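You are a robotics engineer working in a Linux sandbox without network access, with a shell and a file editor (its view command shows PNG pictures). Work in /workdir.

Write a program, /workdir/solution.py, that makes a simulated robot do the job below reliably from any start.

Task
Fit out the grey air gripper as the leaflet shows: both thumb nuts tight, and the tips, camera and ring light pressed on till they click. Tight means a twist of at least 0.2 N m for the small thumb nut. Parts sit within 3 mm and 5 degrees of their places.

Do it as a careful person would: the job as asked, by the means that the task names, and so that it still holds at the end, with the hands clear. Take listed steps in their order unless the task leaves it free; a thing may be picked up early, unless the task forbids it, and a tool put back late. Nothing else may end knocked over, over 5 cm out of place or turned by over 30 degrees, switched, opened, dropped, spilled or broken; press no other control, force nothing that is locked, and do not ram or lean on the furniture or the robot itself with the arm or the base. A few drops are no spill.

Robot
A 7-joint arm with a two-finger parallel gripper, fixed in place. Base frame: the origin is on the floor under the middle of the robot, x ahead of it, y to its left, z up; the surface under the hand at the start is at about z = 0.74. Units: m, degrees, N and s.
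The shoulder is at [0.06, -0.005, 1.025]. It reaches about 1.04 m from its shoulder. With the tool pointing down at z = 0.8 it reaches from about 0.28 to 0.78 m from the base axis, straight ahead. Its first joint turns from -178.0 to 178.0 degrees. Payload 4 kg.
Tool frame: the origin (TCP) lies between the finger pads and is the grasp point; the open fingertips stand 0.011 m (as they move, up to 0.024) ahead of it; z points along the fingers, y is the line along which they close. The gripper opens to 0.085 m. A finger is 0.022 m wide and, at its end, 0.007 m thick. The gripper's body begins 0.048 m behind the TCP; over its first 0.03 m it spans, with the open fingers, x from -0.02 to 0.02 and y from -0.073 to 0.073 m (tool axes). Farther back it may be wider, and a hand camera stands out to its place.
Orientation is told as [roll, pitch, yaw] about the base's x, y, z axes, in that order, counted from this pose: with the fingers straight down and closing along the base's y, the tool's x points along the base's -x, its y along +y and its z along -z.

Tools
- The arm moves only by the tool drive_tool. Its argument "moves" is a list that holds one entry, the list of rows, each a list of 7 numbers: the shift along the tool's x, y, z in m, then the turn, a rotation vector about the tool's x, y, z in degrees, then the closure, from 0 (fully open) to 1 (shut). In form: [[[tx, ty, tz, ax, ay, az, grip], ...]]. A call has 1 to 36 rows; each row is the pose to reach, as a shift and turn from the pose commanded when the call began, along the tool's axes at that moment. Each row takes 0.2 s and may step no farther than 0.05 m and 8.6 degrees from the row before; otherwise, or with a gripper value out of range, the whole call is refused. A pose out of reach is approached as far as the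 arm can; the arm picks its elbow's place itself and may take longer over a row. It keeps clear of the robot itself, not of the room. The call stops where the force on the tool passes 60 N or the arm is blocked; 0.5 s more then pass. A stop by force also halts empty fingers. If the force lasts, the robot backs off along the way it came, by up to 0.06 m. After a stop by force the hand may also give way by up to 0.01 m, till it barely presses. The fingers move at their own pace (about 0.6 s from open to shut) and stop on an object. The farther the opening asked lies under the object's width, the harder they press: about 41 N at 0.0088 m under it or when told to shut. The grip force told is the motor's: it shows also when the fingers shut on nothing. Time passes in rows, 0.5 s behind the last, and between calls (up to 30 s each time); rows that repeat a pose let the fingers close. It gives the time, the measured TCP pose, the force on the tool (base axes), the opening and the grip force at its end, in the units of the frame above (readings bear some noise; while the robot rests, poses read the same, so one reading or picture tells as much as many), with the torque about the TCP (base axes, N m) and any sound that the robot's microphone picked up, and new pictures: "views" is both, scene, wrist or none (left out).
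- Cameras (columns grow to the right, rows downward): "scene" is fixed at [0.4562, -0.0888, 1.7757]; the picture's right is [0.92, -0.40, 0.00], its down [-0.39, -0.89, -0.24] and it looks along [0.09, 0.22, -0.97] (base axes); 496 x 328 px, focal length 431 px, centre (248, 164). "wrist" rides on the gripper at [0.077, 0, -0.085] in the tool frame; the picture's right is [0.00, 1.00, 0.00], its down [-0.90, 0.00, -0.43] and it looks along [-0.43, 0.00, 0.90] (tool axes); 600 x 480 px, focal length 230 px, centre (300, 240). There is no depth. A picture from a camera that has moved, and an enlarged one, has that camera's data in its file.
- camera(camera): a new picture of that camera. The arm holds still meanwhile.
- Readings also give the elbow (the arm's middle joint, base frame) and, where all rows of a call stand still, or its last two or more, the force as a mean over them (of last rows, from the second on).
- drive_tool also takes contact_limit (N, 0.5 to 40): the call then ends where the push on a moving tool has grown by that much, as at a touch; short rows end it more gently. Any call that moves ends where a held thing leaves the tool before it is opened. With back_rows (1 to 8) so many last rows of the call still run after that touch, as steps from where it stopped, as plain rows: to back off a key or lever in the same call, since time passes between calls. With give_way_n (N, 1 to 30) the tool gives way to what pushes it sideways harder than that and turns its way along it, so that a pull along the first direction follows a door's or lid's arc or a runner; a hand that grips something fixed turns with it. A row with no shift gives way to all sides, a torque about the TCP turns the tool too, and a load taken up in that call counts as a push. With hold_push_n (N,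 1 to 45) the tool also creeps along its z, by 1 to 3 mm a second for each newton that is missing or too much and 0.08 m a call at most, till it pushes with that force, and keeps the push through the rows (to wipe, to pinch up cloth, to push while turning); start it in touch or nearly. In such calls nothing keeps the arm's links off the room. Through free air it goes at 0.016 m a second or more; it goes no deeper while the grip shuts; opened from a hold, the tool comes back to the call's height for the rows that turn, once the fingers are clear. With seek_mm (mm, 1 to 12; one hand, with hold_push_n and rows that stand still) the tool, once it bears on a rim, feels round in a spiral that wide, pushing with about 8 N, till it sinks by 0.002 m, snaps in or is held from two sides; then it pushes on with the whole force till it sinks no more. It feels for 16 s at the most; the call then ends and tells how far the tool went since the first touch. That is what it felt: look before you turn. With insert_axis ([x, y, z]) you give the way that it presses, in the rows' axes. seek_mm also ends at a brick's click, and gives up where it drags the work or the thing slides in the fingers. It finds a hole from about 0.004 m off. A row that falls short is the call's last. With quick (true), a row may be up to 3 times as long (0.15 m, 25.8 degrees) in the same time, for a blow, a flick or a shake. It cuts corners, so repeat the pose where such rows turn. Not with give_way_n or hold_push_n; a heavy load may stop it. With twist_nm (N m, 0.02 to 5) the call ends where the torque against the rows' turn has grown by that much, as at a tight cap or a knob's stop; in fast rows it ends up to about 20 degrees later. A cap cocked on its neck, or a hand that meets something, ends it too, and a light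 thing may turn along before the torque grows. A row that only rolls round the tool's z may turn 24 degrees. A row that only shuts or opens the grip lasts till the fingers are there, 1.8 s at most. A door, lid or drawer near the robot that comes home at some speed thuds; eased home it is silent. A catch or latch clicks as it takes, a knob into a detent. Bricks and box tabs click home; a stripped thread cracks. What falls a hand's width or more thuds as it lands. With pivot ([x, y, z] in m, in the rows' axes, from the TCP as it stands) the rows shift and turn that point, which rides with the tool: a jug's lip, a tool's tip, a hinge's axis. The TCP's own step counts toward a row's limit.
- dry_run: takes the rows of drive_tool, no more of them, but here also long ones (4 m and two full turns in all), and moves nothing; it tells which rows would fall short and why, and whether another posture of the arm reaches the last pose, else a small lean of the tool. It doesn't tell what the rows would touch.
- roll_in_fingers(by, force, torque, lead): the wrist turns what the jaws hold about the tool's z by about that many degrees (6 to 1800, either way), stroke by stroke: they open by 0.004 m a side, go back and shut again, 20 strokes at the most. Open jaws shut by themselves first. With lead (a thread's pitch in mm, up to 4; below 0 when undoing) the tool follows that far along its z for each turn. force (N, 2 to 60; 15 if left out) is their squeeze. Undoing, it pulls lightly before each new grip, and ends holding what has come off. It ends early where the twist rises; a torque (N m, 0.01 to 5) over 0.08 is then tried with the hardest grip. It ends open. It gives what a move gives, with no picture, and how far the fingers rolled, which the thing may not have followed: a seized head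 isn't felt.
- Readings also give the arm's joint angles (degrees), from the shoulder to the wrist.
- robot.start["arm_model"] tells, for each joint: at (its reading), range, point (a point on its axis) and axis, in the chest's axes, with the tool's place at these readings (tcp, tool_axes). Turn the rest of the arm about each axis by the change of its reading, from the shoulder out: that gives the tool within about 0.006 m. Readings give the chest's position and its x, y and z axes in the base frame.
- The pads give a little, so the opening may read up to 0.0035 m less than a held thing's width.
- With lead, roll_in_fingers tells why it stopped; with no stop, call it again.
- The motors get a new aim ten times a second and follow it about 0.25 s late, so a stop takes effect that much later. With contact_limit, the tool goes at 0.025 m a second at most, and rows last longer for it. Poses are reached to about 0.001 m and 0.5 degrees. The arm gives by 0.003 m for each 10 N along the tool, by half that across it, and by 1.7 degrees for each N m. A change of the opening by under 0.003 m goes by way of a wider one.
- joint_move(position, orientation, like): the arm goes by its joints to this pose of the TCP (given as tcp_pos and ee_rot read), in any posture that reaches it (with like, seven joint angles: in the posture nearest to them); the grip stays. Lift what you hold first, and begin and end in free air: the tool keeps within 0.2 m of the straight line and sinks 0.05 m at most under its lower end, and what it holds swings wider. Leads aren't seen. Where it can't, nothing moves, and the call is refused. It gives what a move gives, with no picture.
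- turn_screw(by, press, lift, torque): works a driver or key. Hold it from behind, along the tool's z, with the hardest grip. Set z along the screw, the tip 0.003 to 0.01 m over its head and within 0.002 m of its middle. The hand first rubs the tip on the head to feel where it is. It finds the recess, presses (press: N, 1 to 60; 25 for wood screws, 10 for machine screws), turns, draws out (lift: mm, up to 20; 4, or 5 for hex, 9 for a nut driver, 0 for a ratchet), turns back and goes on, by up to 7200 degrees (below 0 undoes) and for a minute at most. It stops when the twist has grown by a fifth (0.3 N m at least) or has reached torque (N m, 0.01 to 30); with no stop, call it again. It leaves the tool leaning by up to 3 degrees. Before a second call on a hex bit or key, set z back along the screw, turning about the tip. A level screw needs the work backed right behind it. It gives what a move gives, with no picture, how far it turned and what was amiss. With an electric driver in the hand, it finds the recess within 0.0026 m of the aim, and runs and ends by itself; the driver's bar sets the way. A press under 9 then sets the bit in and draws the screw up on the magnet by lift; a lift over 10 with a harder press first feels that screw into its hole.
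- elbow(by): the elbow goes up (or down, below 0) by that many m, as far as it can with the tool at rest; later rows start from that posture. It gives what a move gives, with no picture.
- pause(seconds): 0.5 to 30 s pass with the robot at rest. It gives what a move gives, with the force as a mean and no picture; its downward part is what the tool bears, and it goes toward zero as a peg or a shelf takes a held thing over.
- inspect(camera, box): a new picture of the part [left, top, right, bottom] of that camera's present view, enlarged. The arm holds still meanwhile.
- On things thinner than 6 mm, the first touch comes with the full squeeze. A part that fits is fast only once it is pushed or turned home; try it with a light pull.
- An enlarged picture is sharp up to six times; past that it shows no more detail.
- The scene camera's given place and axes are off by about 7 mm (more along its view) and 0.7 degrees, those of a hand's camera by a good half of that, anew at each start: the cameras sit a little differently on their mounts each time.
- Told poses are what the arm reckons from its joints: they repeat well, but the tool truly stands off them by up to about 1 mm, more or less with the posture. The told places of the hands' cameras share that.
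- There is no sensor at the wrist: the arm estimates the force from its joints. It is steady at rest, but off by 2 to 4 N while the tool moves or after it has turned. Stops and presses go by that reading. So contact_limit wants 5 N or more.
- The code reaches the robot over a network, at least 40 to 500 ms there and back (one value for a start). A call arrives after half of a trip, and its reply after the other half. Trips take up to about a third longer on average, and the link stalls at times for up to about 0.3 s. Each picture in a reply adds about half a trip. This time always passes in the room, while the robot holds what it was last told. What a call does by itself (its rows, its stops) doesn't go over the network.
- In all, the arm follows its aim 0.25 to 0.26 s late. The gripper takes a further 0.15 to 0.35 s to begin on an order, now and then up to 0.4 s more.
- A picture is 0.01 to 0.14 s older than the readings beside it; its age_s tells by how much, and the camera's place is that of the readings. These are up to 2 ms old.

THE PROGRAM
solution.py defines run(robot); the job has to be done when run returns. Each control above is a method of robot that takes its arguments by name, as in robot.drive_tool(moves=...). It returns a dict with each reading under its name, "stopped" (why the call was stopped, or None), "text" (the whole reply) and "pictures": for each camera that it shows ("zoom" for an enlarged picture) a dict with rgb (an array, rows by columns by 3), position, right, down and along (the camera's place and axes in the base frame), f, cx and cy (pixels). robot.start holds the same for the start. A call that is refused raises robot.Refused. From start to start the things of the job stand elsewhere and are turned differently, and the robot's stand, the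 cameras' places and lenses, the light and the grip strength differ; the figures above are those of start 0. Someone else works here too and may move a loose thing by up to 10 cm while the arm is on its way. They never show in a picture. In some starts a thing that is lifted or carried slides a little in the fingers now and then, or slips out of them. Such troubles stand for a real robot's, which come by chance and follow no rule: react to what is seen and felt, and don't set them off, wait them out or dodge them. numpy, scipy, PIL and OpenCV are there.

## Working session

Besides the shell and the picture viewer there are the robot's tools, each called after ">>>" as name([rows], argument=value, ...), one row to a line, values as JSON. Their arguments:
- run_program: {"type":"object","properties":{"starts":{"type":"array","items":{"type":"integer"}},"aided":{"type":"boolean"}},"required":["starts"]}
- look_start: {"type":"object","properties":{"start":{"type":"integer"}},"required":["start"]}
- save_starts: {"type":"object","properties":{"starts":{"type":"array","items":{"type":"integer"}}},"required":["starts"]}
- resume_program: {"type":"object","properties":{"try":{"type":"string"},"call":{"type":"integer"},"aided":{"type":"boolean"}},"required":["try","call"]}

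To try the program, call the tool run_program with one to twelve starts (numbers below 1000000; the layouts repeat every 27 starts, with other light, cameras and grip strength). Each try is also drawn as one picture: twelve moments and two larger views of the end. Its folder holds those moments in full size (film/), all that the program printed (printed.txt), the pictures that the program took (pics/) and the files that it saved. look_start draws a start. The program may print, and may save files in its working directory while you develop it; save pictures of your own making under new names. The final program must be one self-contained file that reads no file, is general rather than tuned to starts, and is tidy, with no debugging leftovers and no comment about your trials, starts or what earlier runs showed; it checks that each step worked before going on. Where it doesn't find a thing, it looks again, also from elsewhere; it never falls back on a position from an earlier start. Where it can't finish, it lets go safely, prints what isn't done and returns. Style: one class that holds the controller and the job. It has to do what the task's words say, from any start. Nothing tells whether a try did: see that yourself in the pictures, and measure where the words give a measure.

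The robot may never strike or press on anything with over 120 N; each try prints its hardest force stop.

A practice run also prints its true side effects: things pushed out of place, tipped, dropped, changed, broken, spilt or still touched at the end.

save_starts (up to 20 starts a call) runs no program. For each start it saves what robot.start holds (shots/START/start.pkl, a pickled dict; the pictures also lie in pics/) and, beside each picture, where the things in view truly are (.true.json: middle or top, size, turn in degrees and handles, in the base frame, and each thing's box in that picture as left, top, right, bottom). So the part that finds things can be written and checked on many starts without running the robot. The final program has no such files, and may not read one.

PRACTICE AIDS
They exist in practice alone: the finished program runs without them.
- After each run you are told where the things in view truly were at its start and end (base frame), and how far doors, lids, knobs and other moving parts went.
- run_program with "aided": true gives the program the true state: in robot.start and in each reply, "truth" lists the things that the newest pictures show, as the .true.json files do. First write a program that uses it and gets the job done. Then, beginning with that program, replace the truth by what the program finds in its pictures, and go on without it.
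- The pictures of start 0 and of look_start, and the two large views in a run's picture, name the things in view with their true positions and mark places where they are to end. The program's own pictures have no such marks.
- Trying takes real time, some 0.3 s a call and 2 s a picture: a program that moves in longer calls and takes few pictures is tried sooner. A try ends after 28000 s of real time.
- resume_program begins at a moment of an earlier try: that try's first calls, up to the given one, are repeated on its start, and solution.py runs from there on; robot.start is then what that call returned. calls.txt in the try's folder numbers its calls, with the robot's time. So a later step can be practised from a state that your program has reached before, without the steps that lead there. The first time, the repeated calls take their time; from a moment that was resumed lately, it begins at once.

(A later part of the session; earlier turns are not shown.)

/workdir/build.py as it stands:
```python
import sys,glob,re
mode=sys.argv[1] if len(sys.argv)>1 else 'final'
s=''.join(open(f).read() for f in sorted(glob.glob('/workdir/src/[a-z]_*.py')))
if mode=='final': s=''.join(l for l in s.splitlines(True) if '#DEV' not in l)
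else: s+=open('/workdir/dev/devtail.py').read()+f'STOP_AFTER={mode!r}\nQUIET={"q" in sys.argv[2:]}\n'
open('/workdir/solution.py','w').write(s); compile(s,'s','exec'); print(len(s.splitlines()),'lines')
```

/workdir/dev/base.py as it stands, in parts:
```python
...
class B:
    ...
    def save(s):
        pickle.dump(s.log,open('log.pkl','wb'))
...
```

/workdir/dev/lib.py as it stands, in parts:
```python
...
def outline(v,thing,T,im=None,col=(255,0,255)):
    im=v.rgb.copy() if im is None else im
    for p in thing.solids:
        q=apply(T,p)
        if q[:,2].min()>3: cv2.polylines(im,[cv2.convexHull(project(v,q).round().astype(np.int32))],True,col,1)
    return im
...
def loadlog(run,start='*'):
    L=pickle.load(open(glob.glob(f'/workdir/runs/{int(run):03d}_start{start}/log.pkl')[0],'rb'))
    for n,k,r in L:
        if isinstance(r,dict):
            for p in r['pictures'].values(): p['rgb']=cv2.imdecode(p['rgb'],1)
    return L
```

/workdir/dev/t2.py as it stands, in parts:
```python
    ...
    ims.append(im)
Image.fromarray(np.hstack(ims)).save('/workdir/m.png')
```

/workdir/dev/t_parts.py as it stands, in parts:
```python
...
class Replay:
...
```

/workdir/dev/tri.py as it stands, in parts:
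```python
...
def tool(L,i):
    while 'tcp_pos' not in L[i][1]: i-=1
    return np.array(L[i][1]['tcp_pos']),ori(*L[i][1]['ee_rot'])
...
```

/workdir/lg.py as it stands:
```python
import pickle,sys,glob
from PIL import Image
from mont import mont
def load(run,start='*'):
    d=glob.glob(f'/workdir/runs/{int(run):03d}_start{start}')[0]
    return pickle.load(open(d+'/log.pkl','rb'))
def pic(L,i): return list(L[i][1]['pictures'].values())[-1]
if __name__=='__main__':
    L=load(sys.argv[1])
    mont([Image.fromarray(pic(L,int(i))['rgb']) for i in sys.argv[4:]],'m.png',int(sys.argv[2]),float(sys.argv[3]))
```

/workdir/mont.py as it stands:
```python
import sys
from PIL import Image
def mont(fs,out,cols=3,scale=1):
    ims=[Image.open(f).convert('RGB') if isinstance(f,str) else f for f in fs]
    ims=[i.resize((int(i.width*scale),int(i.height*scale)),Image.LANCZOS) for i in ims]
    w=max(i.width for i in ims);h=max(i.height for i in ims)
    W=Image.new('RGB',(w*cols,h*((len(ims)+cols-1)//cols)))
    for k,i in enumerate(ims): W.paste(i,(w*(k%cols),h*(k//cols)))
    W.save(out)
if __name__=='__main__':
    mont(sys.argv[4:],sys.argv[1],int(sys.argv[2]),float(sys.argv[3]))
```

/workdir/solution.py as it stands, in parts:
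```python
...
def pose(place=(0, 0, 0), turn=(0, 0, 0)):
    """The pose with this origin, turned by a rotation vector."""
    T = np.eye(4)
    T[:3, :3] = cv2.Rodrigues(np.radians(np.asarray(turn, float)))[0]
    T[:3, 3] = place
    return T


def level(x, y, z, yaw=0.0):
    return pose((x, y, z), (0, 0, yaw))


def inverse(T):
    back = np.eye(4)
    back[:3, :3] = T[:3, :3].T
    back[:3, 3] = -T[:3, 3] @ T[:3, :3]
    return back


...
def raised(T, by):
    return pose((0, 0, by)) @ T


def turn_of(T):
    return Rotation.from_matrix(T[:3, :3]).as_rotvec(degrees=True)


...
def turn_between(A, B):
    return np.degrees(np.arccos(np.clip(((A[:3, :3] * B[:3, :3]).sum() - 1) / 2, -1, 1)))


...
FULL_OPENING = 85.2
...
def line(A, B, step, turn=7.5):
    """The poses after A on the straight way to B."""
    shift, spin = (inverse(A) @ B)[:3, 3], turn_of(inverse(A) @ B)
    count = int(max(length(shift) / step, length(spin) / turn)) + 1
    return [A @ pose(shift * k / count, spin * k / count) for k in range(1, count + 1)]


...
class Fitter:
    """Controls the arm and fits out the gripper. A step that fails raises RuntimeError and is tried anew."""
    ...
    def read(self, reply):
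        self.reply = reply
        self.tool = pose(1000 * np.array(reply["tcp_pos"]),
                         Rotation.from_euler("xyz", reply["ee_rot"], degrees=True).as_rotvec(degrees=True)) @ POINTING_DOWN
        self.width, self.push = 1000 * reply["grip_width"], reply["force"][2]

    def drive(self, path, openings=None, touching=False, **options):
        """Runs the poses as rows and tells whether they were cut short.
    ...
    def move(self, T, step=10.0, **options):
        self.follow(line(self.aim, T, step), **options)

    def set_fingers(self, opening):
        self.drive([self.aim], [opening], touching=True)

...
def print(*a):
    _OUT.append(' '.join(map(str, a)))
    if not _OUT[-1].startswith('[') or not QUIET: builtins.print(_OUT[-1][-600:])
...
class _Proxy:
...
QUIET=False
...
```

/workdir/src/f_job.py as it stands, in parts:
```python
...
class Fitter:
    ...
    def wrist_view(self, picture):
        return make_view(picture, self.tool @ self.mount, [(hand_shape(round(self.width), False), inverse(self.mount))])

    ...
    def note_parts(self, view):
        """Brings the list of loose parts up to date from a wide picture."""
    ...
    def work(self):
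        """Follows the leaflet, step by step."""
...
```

>>> resume_program(try="012_start2", call=108, aided=true)

```text
start 2: the program ran to its end; ended at 348 s after 52 calls; force stops 0; side effects: ag nut0 is still touched; picture: runs/015_start2/film.png
truly, at the start (base frame, m): gripper finger middle [0.69, 0.369, 0.773], turned -33.0 degrees; gripper finger middle [0.595, -0.076, 0.773], turned -153.0 degrees; small thumb nut middle [0.729, -0.033, 0.747], turned 59.0 degrees; rubber tip middle [0.529, 0.235, 0.753], turned 132.0 degrees; small thumb nut middle [0.501, 0.122, 0.747], turned 85.0 degrees; rubber tip middle [0.546, 0.076, 0.753], turned -88.0 degrees; small camera middle [0.394, 0.166, 0.767], turned -142.0 degrees; ring light middle [0.585, -0.154, 0.746], turned -174.0 degrees
truly, at the end (base frame, m): gripper finger middle [0.65, 0.098, 0.868], turned 90.0 degrees; gripper finger middle [0.65, 0.003, 0.868], turned -90.0 degrees; small thumb nut middle [0.65, -0.016, 0.85], turned 55.0 degrees; rubber tip middle [0.529, 0.235, 0.753], turned 132.0 degrees; small thumb nut middle [0.501, 0.122, 0.747], turned 85.0 degrees; rubber tip middle [0.546, 0.076, 0.753], turned -88.0 degrees; small camera middle [0.394, 0.166, 0.767], turned -142.0 degrees; ring light middle [0.585, -0.154, 0.746], turned -174.0 degrees; leaflet middle [0.885, 0.086, 0.873], turned -96.0 degrees
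33 4 ['0.1:no 60 T0.04 w33.3'] [(0.85, 57.0)]
0 4 ['0.1:STOP 12 T-0.13 w25.2', '0.15:STOP 13 T-0.01 w25.2', '0.2:STOP 48 T-0.12 w25.5', '0.25:STOP 16 T-0.06 w25.2', '0.3:STOP 16 T0.04 w25.2', '0.4:no 60 T0.11 w26.1'] [(0.85, 56.0)]
33 20 ['0.1:no 101 T0.02 w33.3'] [(0.85, 56.0)]
0 20 ['0.1:STOP 20 T-0.01 w25.5', '0.15:STOP 20 T-0.03 w25.5', '0.2:STOP 18 T0.11 w25.2', '0.25:no 100 T-0.09 w25.5'] [(0.85, 55.0)]
```

```bash
cd /workdir; cat > dev/x1.py <<'EOF'
def run(robot):
    P=_Proxy(robot); F=Fitter.__new__(Fitter); F.robot=P; F.read(robot.start); F.aim=F.tool; F.opening=F.width; F.held=None
    T0=F.tool; M=T0@level(0,0,0,56)
    global QUIET; QUIET=True
    def nut():
        r=P.inspect(camera='wrist',box=[200,200,400,360])
        return [(t['centre'][2],t['yaw']) for t in r['truth'] if 'nut' in t['name'] and t['centre'][2]>0.8]
    F.drive(line(F.aim,M,5,20)); F.set_fingers(0); print('w',F.width,F.reply['force'])
    out=[]
    for k in range(9):
        F.drive([raised(F.aim,-2)],touching=True); out.append((round(F.tool[2,3]-M[2,3],1),F.push))
    print('down',[(float(a),b) for a,b in out])
    out=[]
    for k in range(3):
        F.read(P.pause(seconds=1)); out.append((round(F.tool[2,3]-M[2,3],1),F.push))
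    print('rest',[(float(a),b) for a,b in out]); print(F.reply['text'])
    F.drive(line(F.aim,F.tool,4),touching=True); F.set_fingers(33); F.aim=F.tool; F.drive(line(F.aim,T0,5,20))
    for op in (33,0):
        F.set_fingers(op); out=[]
        for k in range(24):
            F.drive([F.aim@level(0,0,0,1.5)],touching=True); out.append((F.reply['ft_torque'][2],F.width,turn_of(inverse(F.tool)@F.aim)[2]))
        out=np.array(out); print(op,'T',out[:,0],out[:,0].mean().round(3),'\nw',out[:,1] if not op else '','\nlag',out[:,2].mean(),nut())
        F.set_fingers(33); F.aim=F.tool; F.drive(line(F.aim,T0,5,20))
EOF
python build.py full; cat dev/x1.py >> solution.py
```

```text
1488 lines
```

>>> resume_program(try="012_start2", call=108, aided=true)

```text
start 2: the program crashed; ended at 296 s after 17 calls; force stops 0; side effects: none; picture: runs/016_start2/film.png
truly, at the start (base frame, m): gripper finger middle [0.69, 0.369, 0.773], turned -33.0 degrees; gripper finger middle [0.595, -0.076, 0.773], turned -153.0 degrees; small thumb nut middle [0.729, -0.033, 0.747], turned 59.0 degrees; rubber tip middle [0.529, 0.235, 0.753], turned 132.0 degrees; small thumb nut middle [0.501, 0.122, 0.747], turned 85.0 degrees; rubber tip middle [0.546, 0.076, 0.753], turned -88.0 degrees; small camera middle [0.394, 0.166, 0.767], turned -142.0 degrees; ring light middle [0.585, -0.154, 0.746], turned -174.0 degrees
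truly, at the end (base frame, m): gripper finger middle [0.65, 0.098, 0.868], turned 90.0 degrees; gripper finger middle [0.65, 0.003, 0.868], turned -90.0 degrees; small thumb nut middle [0.65, -0.016, 0.85], turned 57.0 degrees; rubber tip middle [0.529, 0.235, 0.753], turned 132.0 degrees; small thumb nut middle [0.501, 0.122, 0.747], turned 85.0 degrees; rubber tip middle [0.546, 0.076, 0.753], turned -88.0 degrees; small camera middle [0.394, 0.166, 0.767], turned -142.0 degrees; ring light middle [0.585, -0.154, 0.746], turned -174.0 degrees; leaflet middle [0.885, 0.086, 0.873], turned -96.0 degrees
w 26.1 [-0.3, -2.0, 2.1]
down [(-0.2, 3.9), (-0.2, 7.3), (-0.2, 10.1), (-0.5, 12.5), (-1.7, 12.6), (-4.3, 12.1), (-6.5, 12.2), (-8.4, 12.2), (-11.0, 13.0)]
rest [(-11.0, 13.0), (-11.0, 12.9), (-11.1, 13.0)]
time: 293.8
tcp_pos: [0.6498, -0.0158, 0.8612]
ee_rot: [-0.2, -0.1, 90.2]
force: [-3.6, -2.0, 13.0]
mean force: [-3.57, -1.87, 12.92]
ft_torque: [0.14, 0.35, 0.18]
grip_width: 0.0255
gripper_force: 22.6
joint angles: [-18.3, 52.3, -35.7, 68.5, 29.8, 67.9, -107.3]
elbow: [0.372, -0.1099, 1.285]
chest position: [-0.0002, -0.0002, 1.0249]
chest axes: [[1.0, 0.0, 0.0004], [0.0, 1.0, 0.0], [-0.0004, 0.0, 1.0]]
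Traceback (most recent call last):
  File "solution.py", line 1505, in run
    F.drive(line(F.aim,F.tool,4),touching=True); F.set_fingers(33); F.aim=F.tool; F.drive(line(F.aim,T0,5,20))
                                                                                  ~~~~~~~^^^^^^^^^^^^^^^^^^^^^
  File "solution.py", line 986, in drive
    self.read(self.robot.drive_tool(moves=[moves], **options))
              ~~~~~~~~~~~~~~~~~~~~~^^^^^^^^^^^^^^^^^^^^^^^^^^
  File "solution.py", line 1472, in f
    r = getattr(s.r, n)(**k)
Refused: row 1 steps farther than a row can; nothing moved
```

```bash
cd /workdir; cat > dev/x1.py <<'EOF'
def run(robot):
    P=_Proxy(robot); F=Fitter.__new__(Fitter); F.robot=P; F.read(robot.start); F.aim=F.tool; F.opening=F.width; F.held=None
    T0=F.tool; M=T0@level(0,0,0,56)
    global QUIET; QUIET=True
    def nut():
        r=P.inspect(camera='wrist',box=[200,200,400,360])
        return [(t['centre'][2],t['yaw']) for t in r['truth'] if 'nut' in t['name'] and t['centre'][2]>0.8]
    for op in (33,0):
        F.set_fingers(op); out=[]
        for k in range(18 if op==0 else 6):
            F.drive([F.aim@level(0,0,0,2)],touching=True)
            t=[F.reply['ft_torque'][2]]+[P.pause(seconds=0.5)['ft_torque'][2] for _ in range(4)]
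            out.append((np.mean(t),np.std(t,ddof=1),F.width,turn_of(inverse(F.tool)@F.aim)[2]))
        out=np.array(out); print(op,'T',out[:,0],out[:,0].mean().round(3),'sd',out[:,1].mean(),'\nw',out[:,2] if not op else '','\nlag',out[:,3],nut())
        F.set_fingers(33); F.aim=F.tool; F.drive(line(F.aim,T0,5))
EOF
python build.py full; cat dev/x1.py >> solution.py
```

```text
1488 lines
```

>>> resume_program(try="012_start2", call=108, aided=true)

```text
start 2: the program ran to its end; ended at 408 s after 128 calls; force stops 0; side effects: none; picture: runs/017_start2/film.png
truly, at the start (base frame, m): gripper finger middle [0.69, 0.369, 0.773], turned -33.0 degrees; gripper finger middle [0.595, -0.076, 0.773], turned -153.0 degrees; small thumb nut middle [0.729, -0.033, 0.747], turned 59.0 degrees; rubber tip middle [0.529, 0.235, 0.753], turned 132.0 degrees; small thumb nut middle [0.501, 0.122, 0.747], turned 85.0 degrees; rubber tip middle [0.546, 0.076, 0.753], turned -88.0 degrees; small camera middle [0.394, 0.166, 0.767], turned -142.0 degrees; ring light middle [0.585, -0.154, 0.746], turned -174.0 degrees
truly, at the end (base frame, m): gripper finger middle [0.65, 0.098, 0.868], turned 90.0 degrees; gripper finger middle [0.65, 0.003, 0.868], turned -90.0 degrees; small thumb nut middle [0.65, -0.016, 0.85], turned 55.0 degrees; rubber tip middle [0.529, 0.235, 0.753], turned 132.0 degrees; small thumb nut middle [0.501, 0.122, 0.747], turned 85.0 degrees; rubber tip middle [0.546, 0.076, 0.753], turned -88.0 degrees; small camera middle [0.394, 0.166, 0.767], turned -142.0 degrees; ring light middle [0.585, -0.154, 0.746], turned -174.0 degrees; leaflet middle [0.885, 0.086, 0.873], turned -96.0 degrees
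33 T [-0.03  0.02  0.05  0.1   0.    0.08] 0.037 sd 0.01418634131663467 
w  
lag [0.4 0.4 0.3 0.3 0.3 0.5] [(0.85, 57.0)]
0 T [ 0.11  0.07  0.02 -0.07 -0.02  0.06  0.09  0.06  0.18  0.14  0.06  0.03  0.1   0.11 -0.05 -0.1  -0.09 -0.05] 0.036 sd 0.05405555642795828 
w [26.1 26.1 25.5 25.5 25.5 25.2 25.2 25.2 25.5 25.5 25.5 25.5 26.1 26.1 26.1 26.1 26.1 26.1] 
lag [0.3 0.4 0.1 0.3 0.3 0.5 0.4 0.4 0.6 0.6 0.6 0.5 0.6 0.6 0.5 0.3 0.2 0.4] [(0.85, 55.0)]
```

```bash
cd /workdir; cat > dev/x1.py <<'EOF'
def run(robot):
    P=_Proxy(robot); F=Fitter.__new__(Fitter); F.robot=P; F.read(robot.start); F.aim=F.tool; F.opening=F.width; F.held=None
    T0=F.tool; M=T0@level(0,0,0,56)
    global QUIET; QUIET=True
    def nut():
        r=P.inspect(camera='wrist',box=[200,200,400,360])
        return [(t['centre'],t['yaw']) for t in r['truth'] if 'nut' in t['name'] and t['centre'][2]>0.8]
    def f(): return (np.array(F.reply['force'])@F.tool[:3,:3]).round(1)
    F.drive(line(F.aim,M,5))
    # side load in the grip: at what force do the fingers give?
    F.set_fingers(0); print('zero',f())
    for k in range(7):
        F.drive([F.aim@pose((0,1.5,0))],touching=True); print(' side',f(),round(F.width,1),(inverse(M)@F.tool)[1,3].round(1))
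        if F.width>29: break
    F.drive(line(F.aim,M,3),touching=True); F.set_fingers(33); print(nut())
    # friction on top
    F.aim=F.tool; F.move(raised(M,14)); F.set_fingers(12); print('zero',f())
    F.drive(line(F.aim,raised(M,-2),3),touching=True); print(' top',f())
    for k in range(4):
        F.drive([F.aim@pose((0,1.5,0))],touching=True); print(' slide',f(),round(F.width,1),(inverse(M)@F.tool)[1,3].round(1))
    F.drive(line(F.aim,raised(M,14),3))
    print(nut(), M[:3,0])
EOF
python build.py full; cat dev/x1.py >> solution.py
```

```text
1488 lines
```

>>> resume_program(try="012_start2", call=108, aided=true)

```text
start 2: the program ran to its end; ended at 300 s after 21 calls; force stops 0; side effects: none; picture: runs/018_start2/film.png
truly, at the start (base frame, m): gripper finger middle [0.69, 0.369, 0.773], turned -33.0 degrees; gripper finger middle [0.595, -0.076, 0.773], turned -153.0 degrees; small thumb nut middle [0.729, -0.033, 0.747], turned 59.0 degrees; rubber tip middle [0.529, 0.235, 0.753], turned 132.0 degrees; small thumb nut middle [0.501, 0.122, 0.747], turned 85.0 degrees; rubber tip middle [0.546, 0.076, 0.753], turned -88.0 degrees; small camera middle [0.394, 0.166, 0.767], turned -142.0 degrees; ring light middle [0.585, -0.154, 0.746], turned -174.0 degrees
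truly, at the end (base frame, m): gripper finger middle [0.65, 0.098, 0.868], turned 90.0 degrees; gripper finger middle [0.65, 0.003, 0.868], turned -90.0 degrees; small thumb nut middle [0.65, -0.016, 0.85], turned 57.0 degrees; rubber tip middle [0.529, 0.235, 0.753], turned 132.0 degrees; small thumb nut middle [0.501, 0.122, 0.747], turned 85.0 degrees; rubber tip middle [0.546, 0.076, 0.753], turned -88.0 degrees; small camera middle [0.394, 0.166, 0.767], turned -142.0 degrees; ring light middle [0.585, -0.154, 0.746], turned -174.0 degrees; leaflet middle [0.885, 0.086, 0.873], turned -96.0 degrees
zero [ 0.   0.4 -2. ]
 side [-0.1 -3.4 -3. ] 26.1 0.7
 side [-0.4 -6.1 -2.8] 26.1 0.8
 side [ -0.9 -10.8  -1.6] 26.1 0.9
 side [  0.7 -13.4  -1.1] 26.1 1.0
 side [ -0.1 -18.1  -1.2] 26.1 1.1
 side [  0.1 -20.9  -0.9] 26.1 1.2
 side [ -0.6 -25.4  -1.1] 26.1 1.3
zero [ 0.6 -1.6 -0.2]
 top [  0.4   3.  -18.8]
 slide [  0.6   1.8 -18.9] 12.9 -0.0
 slide [  0.9   0.2 -19.1] 12.3 1.3
 slide [  1.2  -0.9 -18.9] 13.2 2.2
 slide [  1.1  -2.2 -18.5] 13.2 2.5
```

```bash
cd /workdir; cat > dev/x1.py <<'EOF'
def run(robot):
    P=_Proxy(robot); F=Fitter.__new__(Fitter); F.robot=P; F.read(robot.start); F.aim=F.tool; F.opening=F.width; F.held=None
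    T0=F.tool; M=T0@level(0,0,0,56)
    global QUIET; QUIET=True
    def nut():
        r=P.inspect(camera='wrist',box=[200,200,400,360])
        return [(t['centre'],t['yaw']) for t in r['truth'] if 'nut' in t['name'] and t['centre'][2]>0.8]
    def f(): return (np.array(F.reply['force'])@F.tool[:3,:3]).round(1)
    F.drive(line(F.aim,M,5))
    F.move(raised(M,14)); F.set_fingers(16); print('zero',f())
    F.drive(line(F.aim,raised(M,-6),3),touching=True); print(' top',f())
    A=F.aim
    for s in (2,4,6,8,10,6,2,-2,-6,-8,-10):
        F.drive(line(F.aim,A@pose((s,0,0)),2),touching=True); print(' slide',s,f(),round(F.width,1),(inverse(M)@F.tool)[:3,3].round(1))
    F.drive(line(F.aim,A,3),touching=True)
    F.drive(line(F.aim,raised(M,14),3)); F.move(raised(M,14)@level(0,0,0,-40))
    print(nut())
    F.drive(line(F.aim,raised(F.aim,-14-16),3),touching=True); print(' top',f(),F.width)
    A=F.aim
    for tq in (0.15,0.25,0.35):
        s=F.drive([F.aim@level(0,0,0,a) for a in range(2,25,2)],twist_nm=tq,touching=True); print(tq,s,turn_between(F.tool,A),f(),F.width,nut())
        if s:
            F.aim=F.tool; F.drive(line(F.aim,raised(F.aim,-25),3),touching=True)
    F.drive(line(F.aim,raised(F.tool,14),3))
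EOF
python build.py full; cat dev/x1.py >> solution.py
```

```text
1488 lines
```

>>> resume_program(try="012_start2", call=108, aided=true)

```text
start 2: the program ran to its end; ended at 326 s after 29 calls; force stops 0; side effects: none; picture: runs/019_start2/film.png
truly, at the start (base frame, m): gripper finger middle [0.69, 0.369, 0.773], turned -33.0 degrees; gripper finger middle [0.595, -0.076, 0.773], turned -153.0 degrees; small thumb nut middle [0.729, -0.033, 0.747], turned 59.0 degrees; rubber tip middle [0.529, 0.235, 0.753], turned 132.0 degrees; small thumb nut middle [0.501, 0.122, 0.747], turned 85.0 degrees; rubber tip middle [0.546, 0.076, 0.753], turned -88.0 degrees; small camera middle [0.394, 0.166, 0.767], turned -142.0 degrees; ring light middle [0.585, -0.154, 0.746], turned -174.0 degrees
truly, at the end (base frame, m): gripper finger middle [0.65, 0.098, 0.868], turned 90.0 degrees; gripper finger middle [0.65, 0.003, 0.868], turned -90.0 degrees; small thumb nut middle [0.65, -0.016, 0.85], turned 57.0 degrees; rubber tip middle [0.529, 0.235, 0.753], turned 132.0 degrees; small thumb nut middle [0.501, 0.122, 0.747], turned 85.0 degrees; rubber tip middle [0.546, 0.076, 0.753], turned -88.0 degrees; small camera middle [0.394, 0.166, 0.767], turned -142.0 degrees; ring light middle [0.585, -0.154, 0.746], turned -174.0 degrees; leaflet middle [0.885, 0.086, 0.873], turned -96.0 degrees
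zero [ 0.4 -1.1 -0.7]
 top [  1.8   1.8 -24.2]
 slide 2 [ -0.4   3.2 -24.5] 16.5 [ 0.2 -0.3 -9.4]
 slide 4 [ -0.9   7.1 -18.7] 36.3 [ 0.1  2.1 -4.4]
 slide 6 [ -5.1   6.3 -15.2] 36.0 [ 0.6  1.8 -2.9]
 slide 8 [ -4.   -3.4 -11.9] 24.0 [ 2.9 -2.9 -2.8]
 slide 10 [ -5.2  -7.1 -11.5] 21.6 [ 4.  -4.1 -2.5]
 slide 6 [ -1.8  -7.9 -10.9] 21.9 [ 4.2 -3.8 -1.7]
 slide 2 [  3.2  -6.8 -10.5] 21.9 [ 4.1 -3.9 -1.7]
 slide -2 [  6.9  -6.1 -10.5] 21.9 [ 3.3 -4.3 -1.7]
 slide -6 [ 7.2 -8.7 -8.3] 21.9 [-0.9 -4.6  0.1]
 slide -8 [  8.4 -10.1  -6.6] 22.5 [-2.4 -4.5  0.3]
 slide -10 [ 8.6 -8.6 -7.7] 22.5 [-4.4 -4.7  0.7]
 top [ -3.6   6.3 -40.4] 17.1
0.15 True 1.2691553475152781 [-0.1  0.5 -5.9] 15.9 [([0.65, -0.016, 0.85], 57.0)]
0.25 True 17.92125947780322 [-1.9  2.  -3.8] 15.9 [([0.65, -0.016, 0.85], 57.0)]
0.35 False 41.607350728187306 [  7.2   9.9 -41. ] 18.9 [([0.65, -0.016, 0.85], 57.0)]
```

```bash
cd /workdir; cat > dev/x1.py <<'EOF'
def run(robot):
    P=_Proxy(robot); F=Fitter.__new__(Fitter); F.robot=P; F.read(robot.start); F.aim=F.tool; F.opening=F.width; F.held=None
    T0=F.tool; M=T0@level(0,0,0,56)
    global QUIET; QUIET=True
    def nut():
        r=P.inspect(camera='wrist',box=[200,200,400,360])
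        return [t['yaw'] for t in r['truth'] if 'nut' in t['name'] and t['centre'][2]>0.8]
    def f(): return (np.array(F.reply['force'])@F.tool[:3,:3]).round(1)
    def back(): F.set_fingers(33); F.aim=F.tool; F.drive(line(F.aim,T0,5))
    for step in (22,22,22,2.5,2.5,2.5):
        F.set_fingers(0); A=F.aim; F.drive([A@level(0,0,0,a) for a in np.arange(step,89,step)],touching=True); print('step',step,nut()); back()
    for k in range(2):
        F.set_fingers(0); A=F.aim; F.drive([A@level(0,0,0,a) for a in (25,50,75,100)],touching=True,quick=True); print('quick',nut()); back()
    for y in (12,19):
        F.set_fingers(0); A=F.aim; F.drive(line(A,A@pose((0,y,0)),3),touching=True); print('side',f(),F.width)
        F.drive([A@level(0,0,0,a)@pose((0,y,0)) for a in np.arange(3,66,3)],touching=True); print('  turned',f(),F.width,nut())
        F.drive(line(F.aim,F.aim@pose((0,-y,0)),3),touching=True); back()
EOF
python build.py full; cat dev/x1.py >> solution.py
```

```text
1488 lines
```

>>> resume_program(try="012_start2", call=108, aided=true)

```text
start 2: the program ran to its end; ended at 388 s after 54 calls; force stops 0; side effects: ag nut0 is still touched; picture: runs/020_start2/film.png
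truly, at the start (base frame, m): gripper finger middle [0.69, 0.369, 0.773], turned -33.0 degrees; gripper finger middle [0.595, -0.076, 0.773], turned -153.0 degrees; small thumb nut middle [0.729, -0.033, 0.747], turned 59.0 degrees; rubber tip middle [0.529, 0.235, 0.753], turned 132.0 degrees; small thumb nut middle [0.501, 0.122, 0.747], turned 85.0 degrees; rubber tip middle [0.546, 0.076, 0.753], turned -88.0 degrees; small camera middle [0.394, 0.166, 0.767], turned -142.0 degrees; ring light middle [0.585, -0.154, 0.746], turned -174.0 degrees
truly, at the end (base frame, m): gripper finger middle [0.65, 0.098, 0.868], turned 90.0 degrees; gripper finger middle [0.65, 0.003, 0.868], turned -90.0 degrees; small thumb nut middle [0.65, -0.016, 0.85], turned 52.0 degrees; rubber tip middle [0.529, 0.235, 0.753], turned 132.0 degrees; small thumb nut middle [0.501, 0.122, 0.747], turned 85.0 degrees; small camera middle [0.394, 0.166, 0.767], turned -142.0 degrees; ring light middle [0.585, -0.154, 0.746], turned -174.0 degrees; leaflet middle [0.885, 0.086, 0.873], turned -96.0 degrees
step 22 [57.0]
step 22 [57.0]
step 22 [56.0]
step 2.5 [55.0]
step 2.5 [54.0]
step 2.5 [53.0]
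quick [53.0]
quick [53.0]
side [  5.8 -15.2  -0.1] 26.1
  turned [-11.2 -26.3   0.9] 26.1 [52.0]
side [ 10.7 -27.1   1.9] 26.1
  turned [ -9.6 -37.2   0.6] 26.1 [52.0]
```

```bash
cd /workdir; cat > dev/x1.py <<'EOF'
def run(robot):
    P=_Proxy(robot); F=Fitter.__new__(Fitter); F.robot=P; F.read(robot.start); F.aim=F.tool; F.opening=F.width; F.held=None
    T0=F.tool; M=T0@level(0,0,0,56)
    global QUIET; QUIET=True
    def nut():
        r=P.inspect(camera='wrist',box=[200,200,400,360])
        return [t['yaw'] for t in r['truth'] if 'nut' in t['name'] and t['centre'][2]>0.8]
    def f(): return (np.array(F.reply['force'])@F.tool[:3,:3]).round(1)
    def go(T): F.drive(line(F.aim,T,3,3),touching=True)
    F.drive(line(F.aim,M,5))
    # single pad, fully open
    F.set_fingers(FULL_OPENING); go(M@pose((0,27,0))); print('zero',f())
    go(M@pose((0,40,0))); print('side',f(),F.width)
    for z in (3,6,9,6,3,0,-3,-6):
        go(M@pose((0,40,z))); print(' z',z,f(),(inverse(M)@F.tool)[:3,3].round(1))
    go(M@pose((0,27,0))); go(M); F.set_fingers(33); print(nut())
    # V cradle
    s=np.sign(M[1,0])*-1
    go(M@pose((28*s,0,0))); F.set_fingers(14); print('zero',f(),s)
    for x in (20,16,12,8):
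        go(M@pose((x*s,0,0))); print(' V',x,f(),F.width,F.reply['gripper_force'],(inverse(M)@F.tool)[:3,3].round(1))
    for a in (15,30,45):
        F.drive([M@level(0,0,0,b)@pose((x*s,0,0)) for b in np.arange(a-12,a+1,3)],touching=True); print('  turned',f(),F.width,nut())
EOF
python build.py full; cat dev/x1.py >> solution.py
```

```text
1488 lines
```

>>> resume_program(try="012_start2", call=108, aided=true)

```text
start 2: the program ran to its end; ended at 313 s after 28 calls; force stops 0; side effects: ag nut0 is still touched; picture: runs/021_start2/film.png
truly, at the start (base frame, m): gripper finger middle [0.69, 0.369, 0.773], turned -33.0 degrees; gripper finger middle [0.595, -0.076, 0.773], turned -153.0 degrees; small thumb nut middle [0.729, -0.033, 0.747], turned 59.0 degrees; rubber tip middle [0.529, 0.235, 0.753], turned 132.0 degrees; small thumb nut middle [0.501, 0.122, 0.747], turned 85.0 degrees; rubber tip middle [0.546, 0.076, 0.753], turned -88.0 degrees; small camera middle [0.394, 0.166, 0.767], turned -142.0 degrees; ring light middle [0.585, -0.154, 0.746], turned -174.0 degrees
truly, at the end (base frame, m): gripper finger middle [0.65, 0.098, 0.868], turned 90.0 degrees; gripper finger middle [0.65, 0.003, 0.868], turned -90.0 degrees; small thumb nut middle [0.65, -0.016, 0.85], turned 57.0 degrees; rubber tip middle [0.529, 0.235, 0.753], turned 132.0 degrees; small thumb nut middle [0.501, 0.122, 0.747], turned 85.0 degrees; rubber tip middle [0.546, 0.076, 0.753], turned -88.0 degrees; small camera middle [0.394, 0.166, 0.767], turned -142.0 degrees; ring light middle [0.585, -0.154, 0.746], turned -174.0 degrees; leaflet middle [0.885, 0.086, 0.873], turned -96.0 degrees
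zero [ 1.  -1.6 -1.6]
side [ 0.8 -1.1 -1.5] 85.2
 z 3 [ 0.4 -2.1 -1.6] [ 0.3 39.7  3.1]
 z 6 [-0.  -1.1 -4.5] [ 0.2 39.3  3.8]
 z 9 [ 0.7 -2.3 -8.6] [ 0.5 38.1  4.8]
 z 6 [-0.  -1.2 -5.1] [ 0.5 39.   4.1]
 z 3 [ 0.6 -0.9 -1.6] [ 0.6 40.6  3.1]
 z 0 [ 0.3 -0.8 -1.1] [ 0.5 39.8  0.4]
 z -3 [ 1.  -1.5 -1.2] [ 0.3 39.6 -2.6]
 z -6 [ 0.4 -1.1 -1.2] [ 0.5 39.4 -6.4]
zero [ 1.4 -0.2 -2.2] 1.0
 V 20 [ 2.5 -0.2  0.5] 14.4 0.4 [20.9  0.2  0.5]
 V 16 [6.4 0.3 0. ] 14.4 0.8 [20.7  0.1  0.4]
 V 12 [11.  -0.5  0. ] 14.4 0.0 [20.6  0.2  0.4]
 V 8 [15.1  2.6 -0.6] 15.299999999999999 3.6 [19.8  0.8  0.3]
  turned [ 2.8 -1.3 -1.3] 14.7 [57.0]
  turned [ 5.1 -0.4 -1.5] 14.4 [57.0]
  turned [ 9.6 -0.  -2. ] 14.7 [57.0]
```

```bash
cd /workdir; cat > dev/x1.py <<'EOF'
def run(robot):
    P=_Proxy(robot); F=Fitter.__new__(Fitter); F.robot=P; F.read(robot.start); F.aim=F.tool; F.opening=F.width; F.held=None
    M=F.tool@level(0,0,0,-56); T0=M@level(0,0,0,-56)
    global QUIET; QUIET=True
    def nut():
        r=P.inspect(camera='wrist',box=[200,200,400,360])
        return [(t['centre'][2],t['yaw']) for t in r['truth'] if 'nut' in t['name'] and t['centre'][2]>0.8]
    def say(w): print(w,F.reply['time'],F.reply['ee_rot'][2],[l[:90] for l in F.reply['text'].splitlines() if l.startswith(('stop','fing','heard','strok'))],nut())
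    def back(): F.aim,F.opening=F.tool,F.width; F.drive(line(F.aim,T0,5))
    say('start')
    for k in range(6):
        back(); F.read(P.roll_in_fingers(by=110,lead=1,torque=0.05,force=40)); say('find')
        if F.reply['stopped']: break
    for tq in (0.1,0.15,0.2,0.25,0.3):
        back(); F.read(P.roll_in_fingers(by=60,lead=1,torque=tq,force=40)); say(tq)
EOF
python build.py full; cat dev/x1.py >> solution.py
```

```text
1488 lines
```

>>> resume_program(try="012_start2", call=88, aided=true)

```text
start 2: the program ran to its end; ended at 365 s after 31 calls; force stops 0; side effects: none; picture: runs/022_start2/film.png
truly, at the start (base frame, m): gripper finger middle [0.69, 0.369, 0.773], turned -33.0 degrees; gripper finger middle [0.595, -0.076, 0.773], turned -153.0 degrees; small thumb nut middle [0.729, -0.033, 0.747], turned 59.0 degrees; rubber tip middle [0.529, 0.235, 0.753], turned 132.0 degrees; small thumb nut middle [0.501, 0.122, 0.747], turned 85.0 degrees; rubber tip middle [0.546, 0.076, 0.753], turned -88.0 degrees; small camera middle [0.394, 0.166, 0.767], turned -142.0 degrees; ring light middle [0.585, -0.154, 0.746], turned -174.0 degrees
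truly, at the end (base frame, m): gripper finger middle [0.65, 0.098, 0.868], turned 90.0 degrees; gripper finger middle [0.65, 0.003, 0.868], turned -90.0 degrees; small thumb nut middle [0.65, -0.016, 0.85], turned 57.0 degrees; rubber tip middle [0.529, 0.235, 0.753], turned 132.0 degrees; small thumb nut middle [0.501, 0.122, 0.747], turned 85.0 degrees; rubber tip middle [0.546, 0.076, 0.753], turned -88.0 degrees; small camera middle [0.394, 0.166, 0.767], turned -142.0 degrees; ring light middle [0.585, -0.154, 0.746], turned -174.0 degrees; leaflet middle [0.885, 0.086, 0.873], turned -96.0 degrees
start 202.9 34.2 [] [(0.852, -132.0)]
find 223.0 37.6 ['fingers rolled: 110.0', 'strokes: 3'] [(0.852, 119.0)]
find 243.9 67.0 ['fingers rolled: 110.0', 'strokes: 3'] [(0.851, 9.0)]
find 264.1 37.5 ['fingers rolled: 110.0', 'strokes: 3'] [(0.851, -100.0)]
find 276.8 35.8 ['fingers rolled: 110.0', 'strokes: 2'] [(0.851, 150.0)]
find 295.6 78.2 ['fingers rolled: 61.0', 'strokes: 3', 'stopped: the twist at the wrist rose to the torque asked for'] [(0.85, 81.0)]
0.1 310.6 138.0 ['fingers rolled: 1.0', 'strokes: 2', 'stopped: the twist at the wrist rose to the torque asked for'] [(0.85, 65.0)]
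0.15 324.0 137.2 ['fingers rolled: 2.0', 'strokes: 2', 'stopped: the twist at the wrist rose to the torque asked for'] [(0.85, 62.0)]
0.2 338.0 128.6 ['fingers rolled: 11.0', 'strokes: 2', 'stopped: the twist at the wrist rose to the torque asked for'] [(0.85, 58.0)]
0.25 355.2 81.8 ['fingers rolled: 60.0', 'strokes: 2'] [(0.85, 57.0)]
0.3 364.9 86.3 ['fingers rolled: 60.0', 'strokes: 1'] [(0.85, 57.0)]
```

```bash
cd /workdir; cat > dev/x1.py <<'EOF'
def run(robot):
    P=_Proxy(robot); F=Fitter.__new__(Fitter); F.robot=P; F.read(robot.start); F.aim=F.tool; F.opening=F.width; F.held=None
    T0=F.tool; M=T0@level(0,0,0,56)
    global QUIET; QUIET=True
    def nut():
        r=P.inspect(camera='wrist',box=[200,200,400,360])
        return [t['yaw'] for t in r['truth'] if 'nut' in t['name'] and t['centre'][2]>0.8]
    def f(): return (np.array(F.reply['force'])@F.tool[:3,:3]).round(1)
    def go(T): F.drive(line(F.aim,T,3,3),touching=True)
    F.drive(line(F.aim,M,5))
    F.set_fingers(0); print('grip',f(),F.reply['gripper_force']); go(M@pose((0,0,16))); print(' down',f(),(inverse(M)@F.tool)[2,3].round(1)); go(M@pose((0,0,20))); print(' down',f(),(inverse(M)@F.tool)[2,3].round(1));
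    go(M@pose((0,0,-10))); print(' up',f(),(inverse(M)@F.tool)[2,3].round(1)); go(F.tool); F.set_fingers(33); F.aim=F.tool; go(M)
    F.set_fingers(FULL_OPENING); go(M@pose((0,26,0))); go(M@pose((0,26,8))); print('zero',f())
    go(M@pose((0,42,8))); print('side',f(),F.width)
    for z in (14,18,22,10,4,0):
        go(M@pose((0,42,z))); print(' z',z,f(),(inverse(M)@F.tool)[:3,3].round(1))
    go(M@pose((0,26,0))); go(raised(M,20)); F.set_fingers(0); go(M@pose((0,28,-20))); go(M@pose((0,28,-4.5))); print('zero',f())
    go(M@pose((0,10,-4.5))); print('outer',f(),(inverse(M)@F.tool)[:3,3].round(1))
    for x in (6,12,16,6,-6,-12,-16):
        go(M@pose((x,10,-4.5))); print(' x',x,f(),(inverse(M)@F.tool)[:3,3].round(1))
    go(M@pose((0,28,-4.5))); go(M@pose((0,28,-30))); print(nut())
EOF
python build.py full; cat dev/x1.py >> solution.py
```

```text
1488 lines
```

>>> resume_program(try="012_start2", call=108, aided=true)

```text
start 2: the program ran to its end; ended at 331 s after 34 calls; force stops 0; side effects: none; picture: runs/023_start2/film.png
truly, at the start (base frame, m): gripper finger middle [0.69, 0.369, 0.773], turned -33.0 degrees; gripper finger middle [0.595, -0.076, 0.773], turned -153.0 degrees; small thumb nut middle [0.729, -0.033, 0.747], turned 59.0 degrees; rubber tip middle [0.529, 0.235, 0.753], turned 132.0 degrees; small thumb nut middle [0.501, 0.122, 0.747], turned 85.0 degrees; rubber tip middle [0.546, 0.076, 0.753], turned -88.0 degrees; small camera middle [0.394, 0.166, 0.767], turned -142.0 degrees; ring light middle [0.585, -0.154, 0.746], turned -174.0 degrees
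truly, at the end (base frame, m): gripper finger middle [0.65, 0.098, 0.868], turned 90.0 degrees; gripper finger middle [0.65, 0.003, 0.868], turned -90.0 degrees; small thumb nut middle [0.65, -0.016, 0.85], turned 57.0 degrees; rubber tip middle [0.529, 0.235, 0.753], turned 132.0 degrees; small thumb nut middle [0.501, 0.122, 0.747], turned 85.0 degrees; rubber tip middle [0.546, 0.076, 0.753], turned -88.0 degrees; small camera middle [0.394, 0.166, 0.767], turned -142.0 degrees; ring light middle [0.585, -0.154, 0.746], turned -174.0 degrees; leaflet middle [0.885, 0.086, 0.873], turned -96.0 degrees
grip [ 0.   0.4 -2. ] 23.2
 down [ -0.    2.7 -12.9] 8.8
 down [  0.5   2.4 -13.2] 13.3
 up [ 1.8 -3.  19.3] 3.7
zero [ 0.8 -0.4 -1.6]
side [ -0.2 -27.8   4.9] 85.5
 z 14 [  0.6 -23.4  -2.9] [-0.3 31.2  9.1]
 z 18 [  0.3 -20.5  -9.5] [-0.3 31.   9.5]
 z 22 [  0.7 -20.2 -10.8] [-0.1 31.2 12.3]
 z 10 [  0.3 -27.8   7. ] [-0.2 31.  11.7]
 z 4 [  0.4 -29.5  11.7] [ 0.2 31.1  8.6]
 z 0 [ 1.9 -2.6 -0.2] [-0.1 42.1  0.8]
zero [ 1.2 -1.9 -2. ]
outer [ 1.5 17.5 -5.7] [-0.1 18.3 -4.1]
 x 6 [-6.  17.6 -5.6] [ 0.  18.3 -4.1]
 x 12 [-12.3  16.4  -3.3] [ 1.1 18.5 -3.7]
 x 16 [-14.9  17.5  -3.6] [ 2.5 18.5 -3.7]
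 x 6 [-2.3 16.  -5.3] [ 2.9 18.4 -3.7]
 x -6 [11.7 18.4 -6.1] [ 2.3 18.4 -3.7]
 x -12 [17.3 18.9 -3.8] [ 1.7 18.  -3.5]
 x -16 [17.8 18.3 -3.4] [-2.3 18.6 -3.8]
```

```bash
cd /workdir
cd dev; cat > t.py <<'EOF'
from t_parts import *
L=loadlog(12,9)
for i in range(43,len(L)): print(i,L[i][0],L[i][2].get('tcp_pos'),L[i][2].get('grip_width'),[ (t['centre'],t['yaw'],t['tilt']) for t in L[i][2].get('truth',[]) if 'finger' in t['name']] if L[i][2]['pictures'] else '')
import lib
lib.log=lambda *a:None
F=Fitter(Replay(L))
try: F.work()
except Exception as e: print(repr(e))
for p in F.loose: print(p.kind.name,p.pose[:3,3],p.pose[2,:3],p.score)
i=[i for i in range(45,len(L)) if L[i][0]=='camera'][0]
F.read(L[i-1][2]); v=F.wrist_view(L[i][2]['pictures']['wrist']); F.note_parts(v)
im=v.rgb.copy()
for p in F.loose: print(p.kind.name,p.pose[:3,3],p.pose[2,:3],p.score); outline(v,p.kind.bulk,inverse(v.camera)@p.pose,im)
Image.fromarray(im).save('/workdir/m.png')
F.robot=None; pickle.dump(([(p.kind.name,p.pose) for p in F.loose],F.body,F.leaflet,F.tool),open('/tmp/s9.pkl','wb'))
EOF
OMP_NUM_THREADS=1 python t.py 2>&1 | cut -c1-200
```

```text
43 drive_tool [0.5842, -0.2009, 0.7888] 0.0159 
44 drive_tool [0.5838, -0.2005, 0.8212] 0.0159 
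45 drive_tool [0.5877, -0.1896, 0.9421] 0.0 
46 drive_tool [0.5867, -0.1925, 0.9425] 0.0059 
47 drive_tool [0.5865, -0.1924, 0.9901] 0.0059 
48 drive_tool [0.5845, -0.1894, 1.0194] 0.0059 
49 drive_tool [0.5847, -0.1889, 1.0192] 0.0851 
50 camera None None [([0.65, 0.098, 0.868], 90.0, 0), ([0.611, -0.139, 0.749], -83.0, 92)]
51 drive_tool [0.5847, -0.189, 1.0192] 0.0851 
52 drive_tool [0.5847, -0.189, 1.0192] 0.0851 
53 drive_tool [0.5832, -0.1858, 1.0199] 0.0851 
54 camera None None [([0.65, 0.098, 0.868], 90.0, 0), ([0.611, -0.139, 0.749], -83.0, 92)]
55 drive_tool [0.5832, -0.1858, 1.0198] 0.0851 
56 drive_tool [0.5832, -0.1858, 1.0198] 0.0851 
57 drive_tool [0.5812, -0.1817, 1.0207] 0.0851 
58 camera None None [([0.65, 0.098, 0.868], 90.0, 0), ([0.611, -0.139, 0.749], -83.0, 92)]
59 drive_tool [0.5813, -0.1818, 1.0205] 0.0851 
60 drive_tool [0.5813, -0.1818, 1.0205] 0.0851 
61 drive_tool [0.5791, -0.1789, 1.0205] 0.0851 
62 camera None None [([0.65, 0.098, 0.868], 90.0, 0), ([0.611, -0.139, 0.749], -83.0, 92)]
63 drive_tool [0.5792, -0.1789, 1.0204] 0.0851 
64 drive_tool [0.5792, -0.1789, 1.0204] 0.0851 
65 drive_tool [0.5771, -0.175, 1.0196] 0.0851 
66 camera None None [([0.65, 0.098, 0.868], 90.0, 0), ([0.611, -0.139, 0.749], -83.0, 92)]
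67 drive_tool [0.5772, -0.1751, 1.0296] 0.0851 
NOT FAST finger
Trying again: the finger left the fingers
Trying again: the hand can't get at the finger
Trying again: the hand can't get at the finger
Trying again: the hand can't get at the finger
Trying again: the hand can't get at the finger
Giving up: the hand can't get at the finger
Not done: finger, thumb nut, thumb nut, rubber tip, rubber tip, camera, ring light
rubber tip [630.21 275.28 740.  ] [0. 0. 1.] 0.832302951478416
ring light [ 476.89 -290.9   740.  ] [0. 0. 1.] 0.6401553045724373
thumb nut [515.4   36.26 740.  ] [0. 0. 1.] 0.7192657568772194
thumb nut [513.49 153.77 740.  ] [0. 0. 1.] 0.7116072176622781
rubber tip [539.11  -9.49 740.  ] [0. 0. 1.] 0.5749226424733721
camera [580.72 125.04 740.  ] [0. 0. 1.] 0.6044540715591358
rubber tip [630.21 275.28 740.  ] [0. 0. 1.] 0.832302951478416
ring light [ 476.54 -291.07  740.  ] [0. 0. 1.] 0.6761552704282539
thumb nut [515.4   36.26 740.  ] [0. 0. 1.] 0.7192657568772194
thumb nut [513.49 153.77 740.  ] [0. 0. 1.] 0.7116072176622781
rubber tip [538.87 -10.14 740.  ] [0. 0. 1.] 0.6041634944439438
camera [580.72 125.04 740.  ] [0. 0. 1.] 0.6044540715591358
finger [ 577.48 -142.92  750.02] [ 0.   -1.   -0.03] 0.4589526351905773
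```

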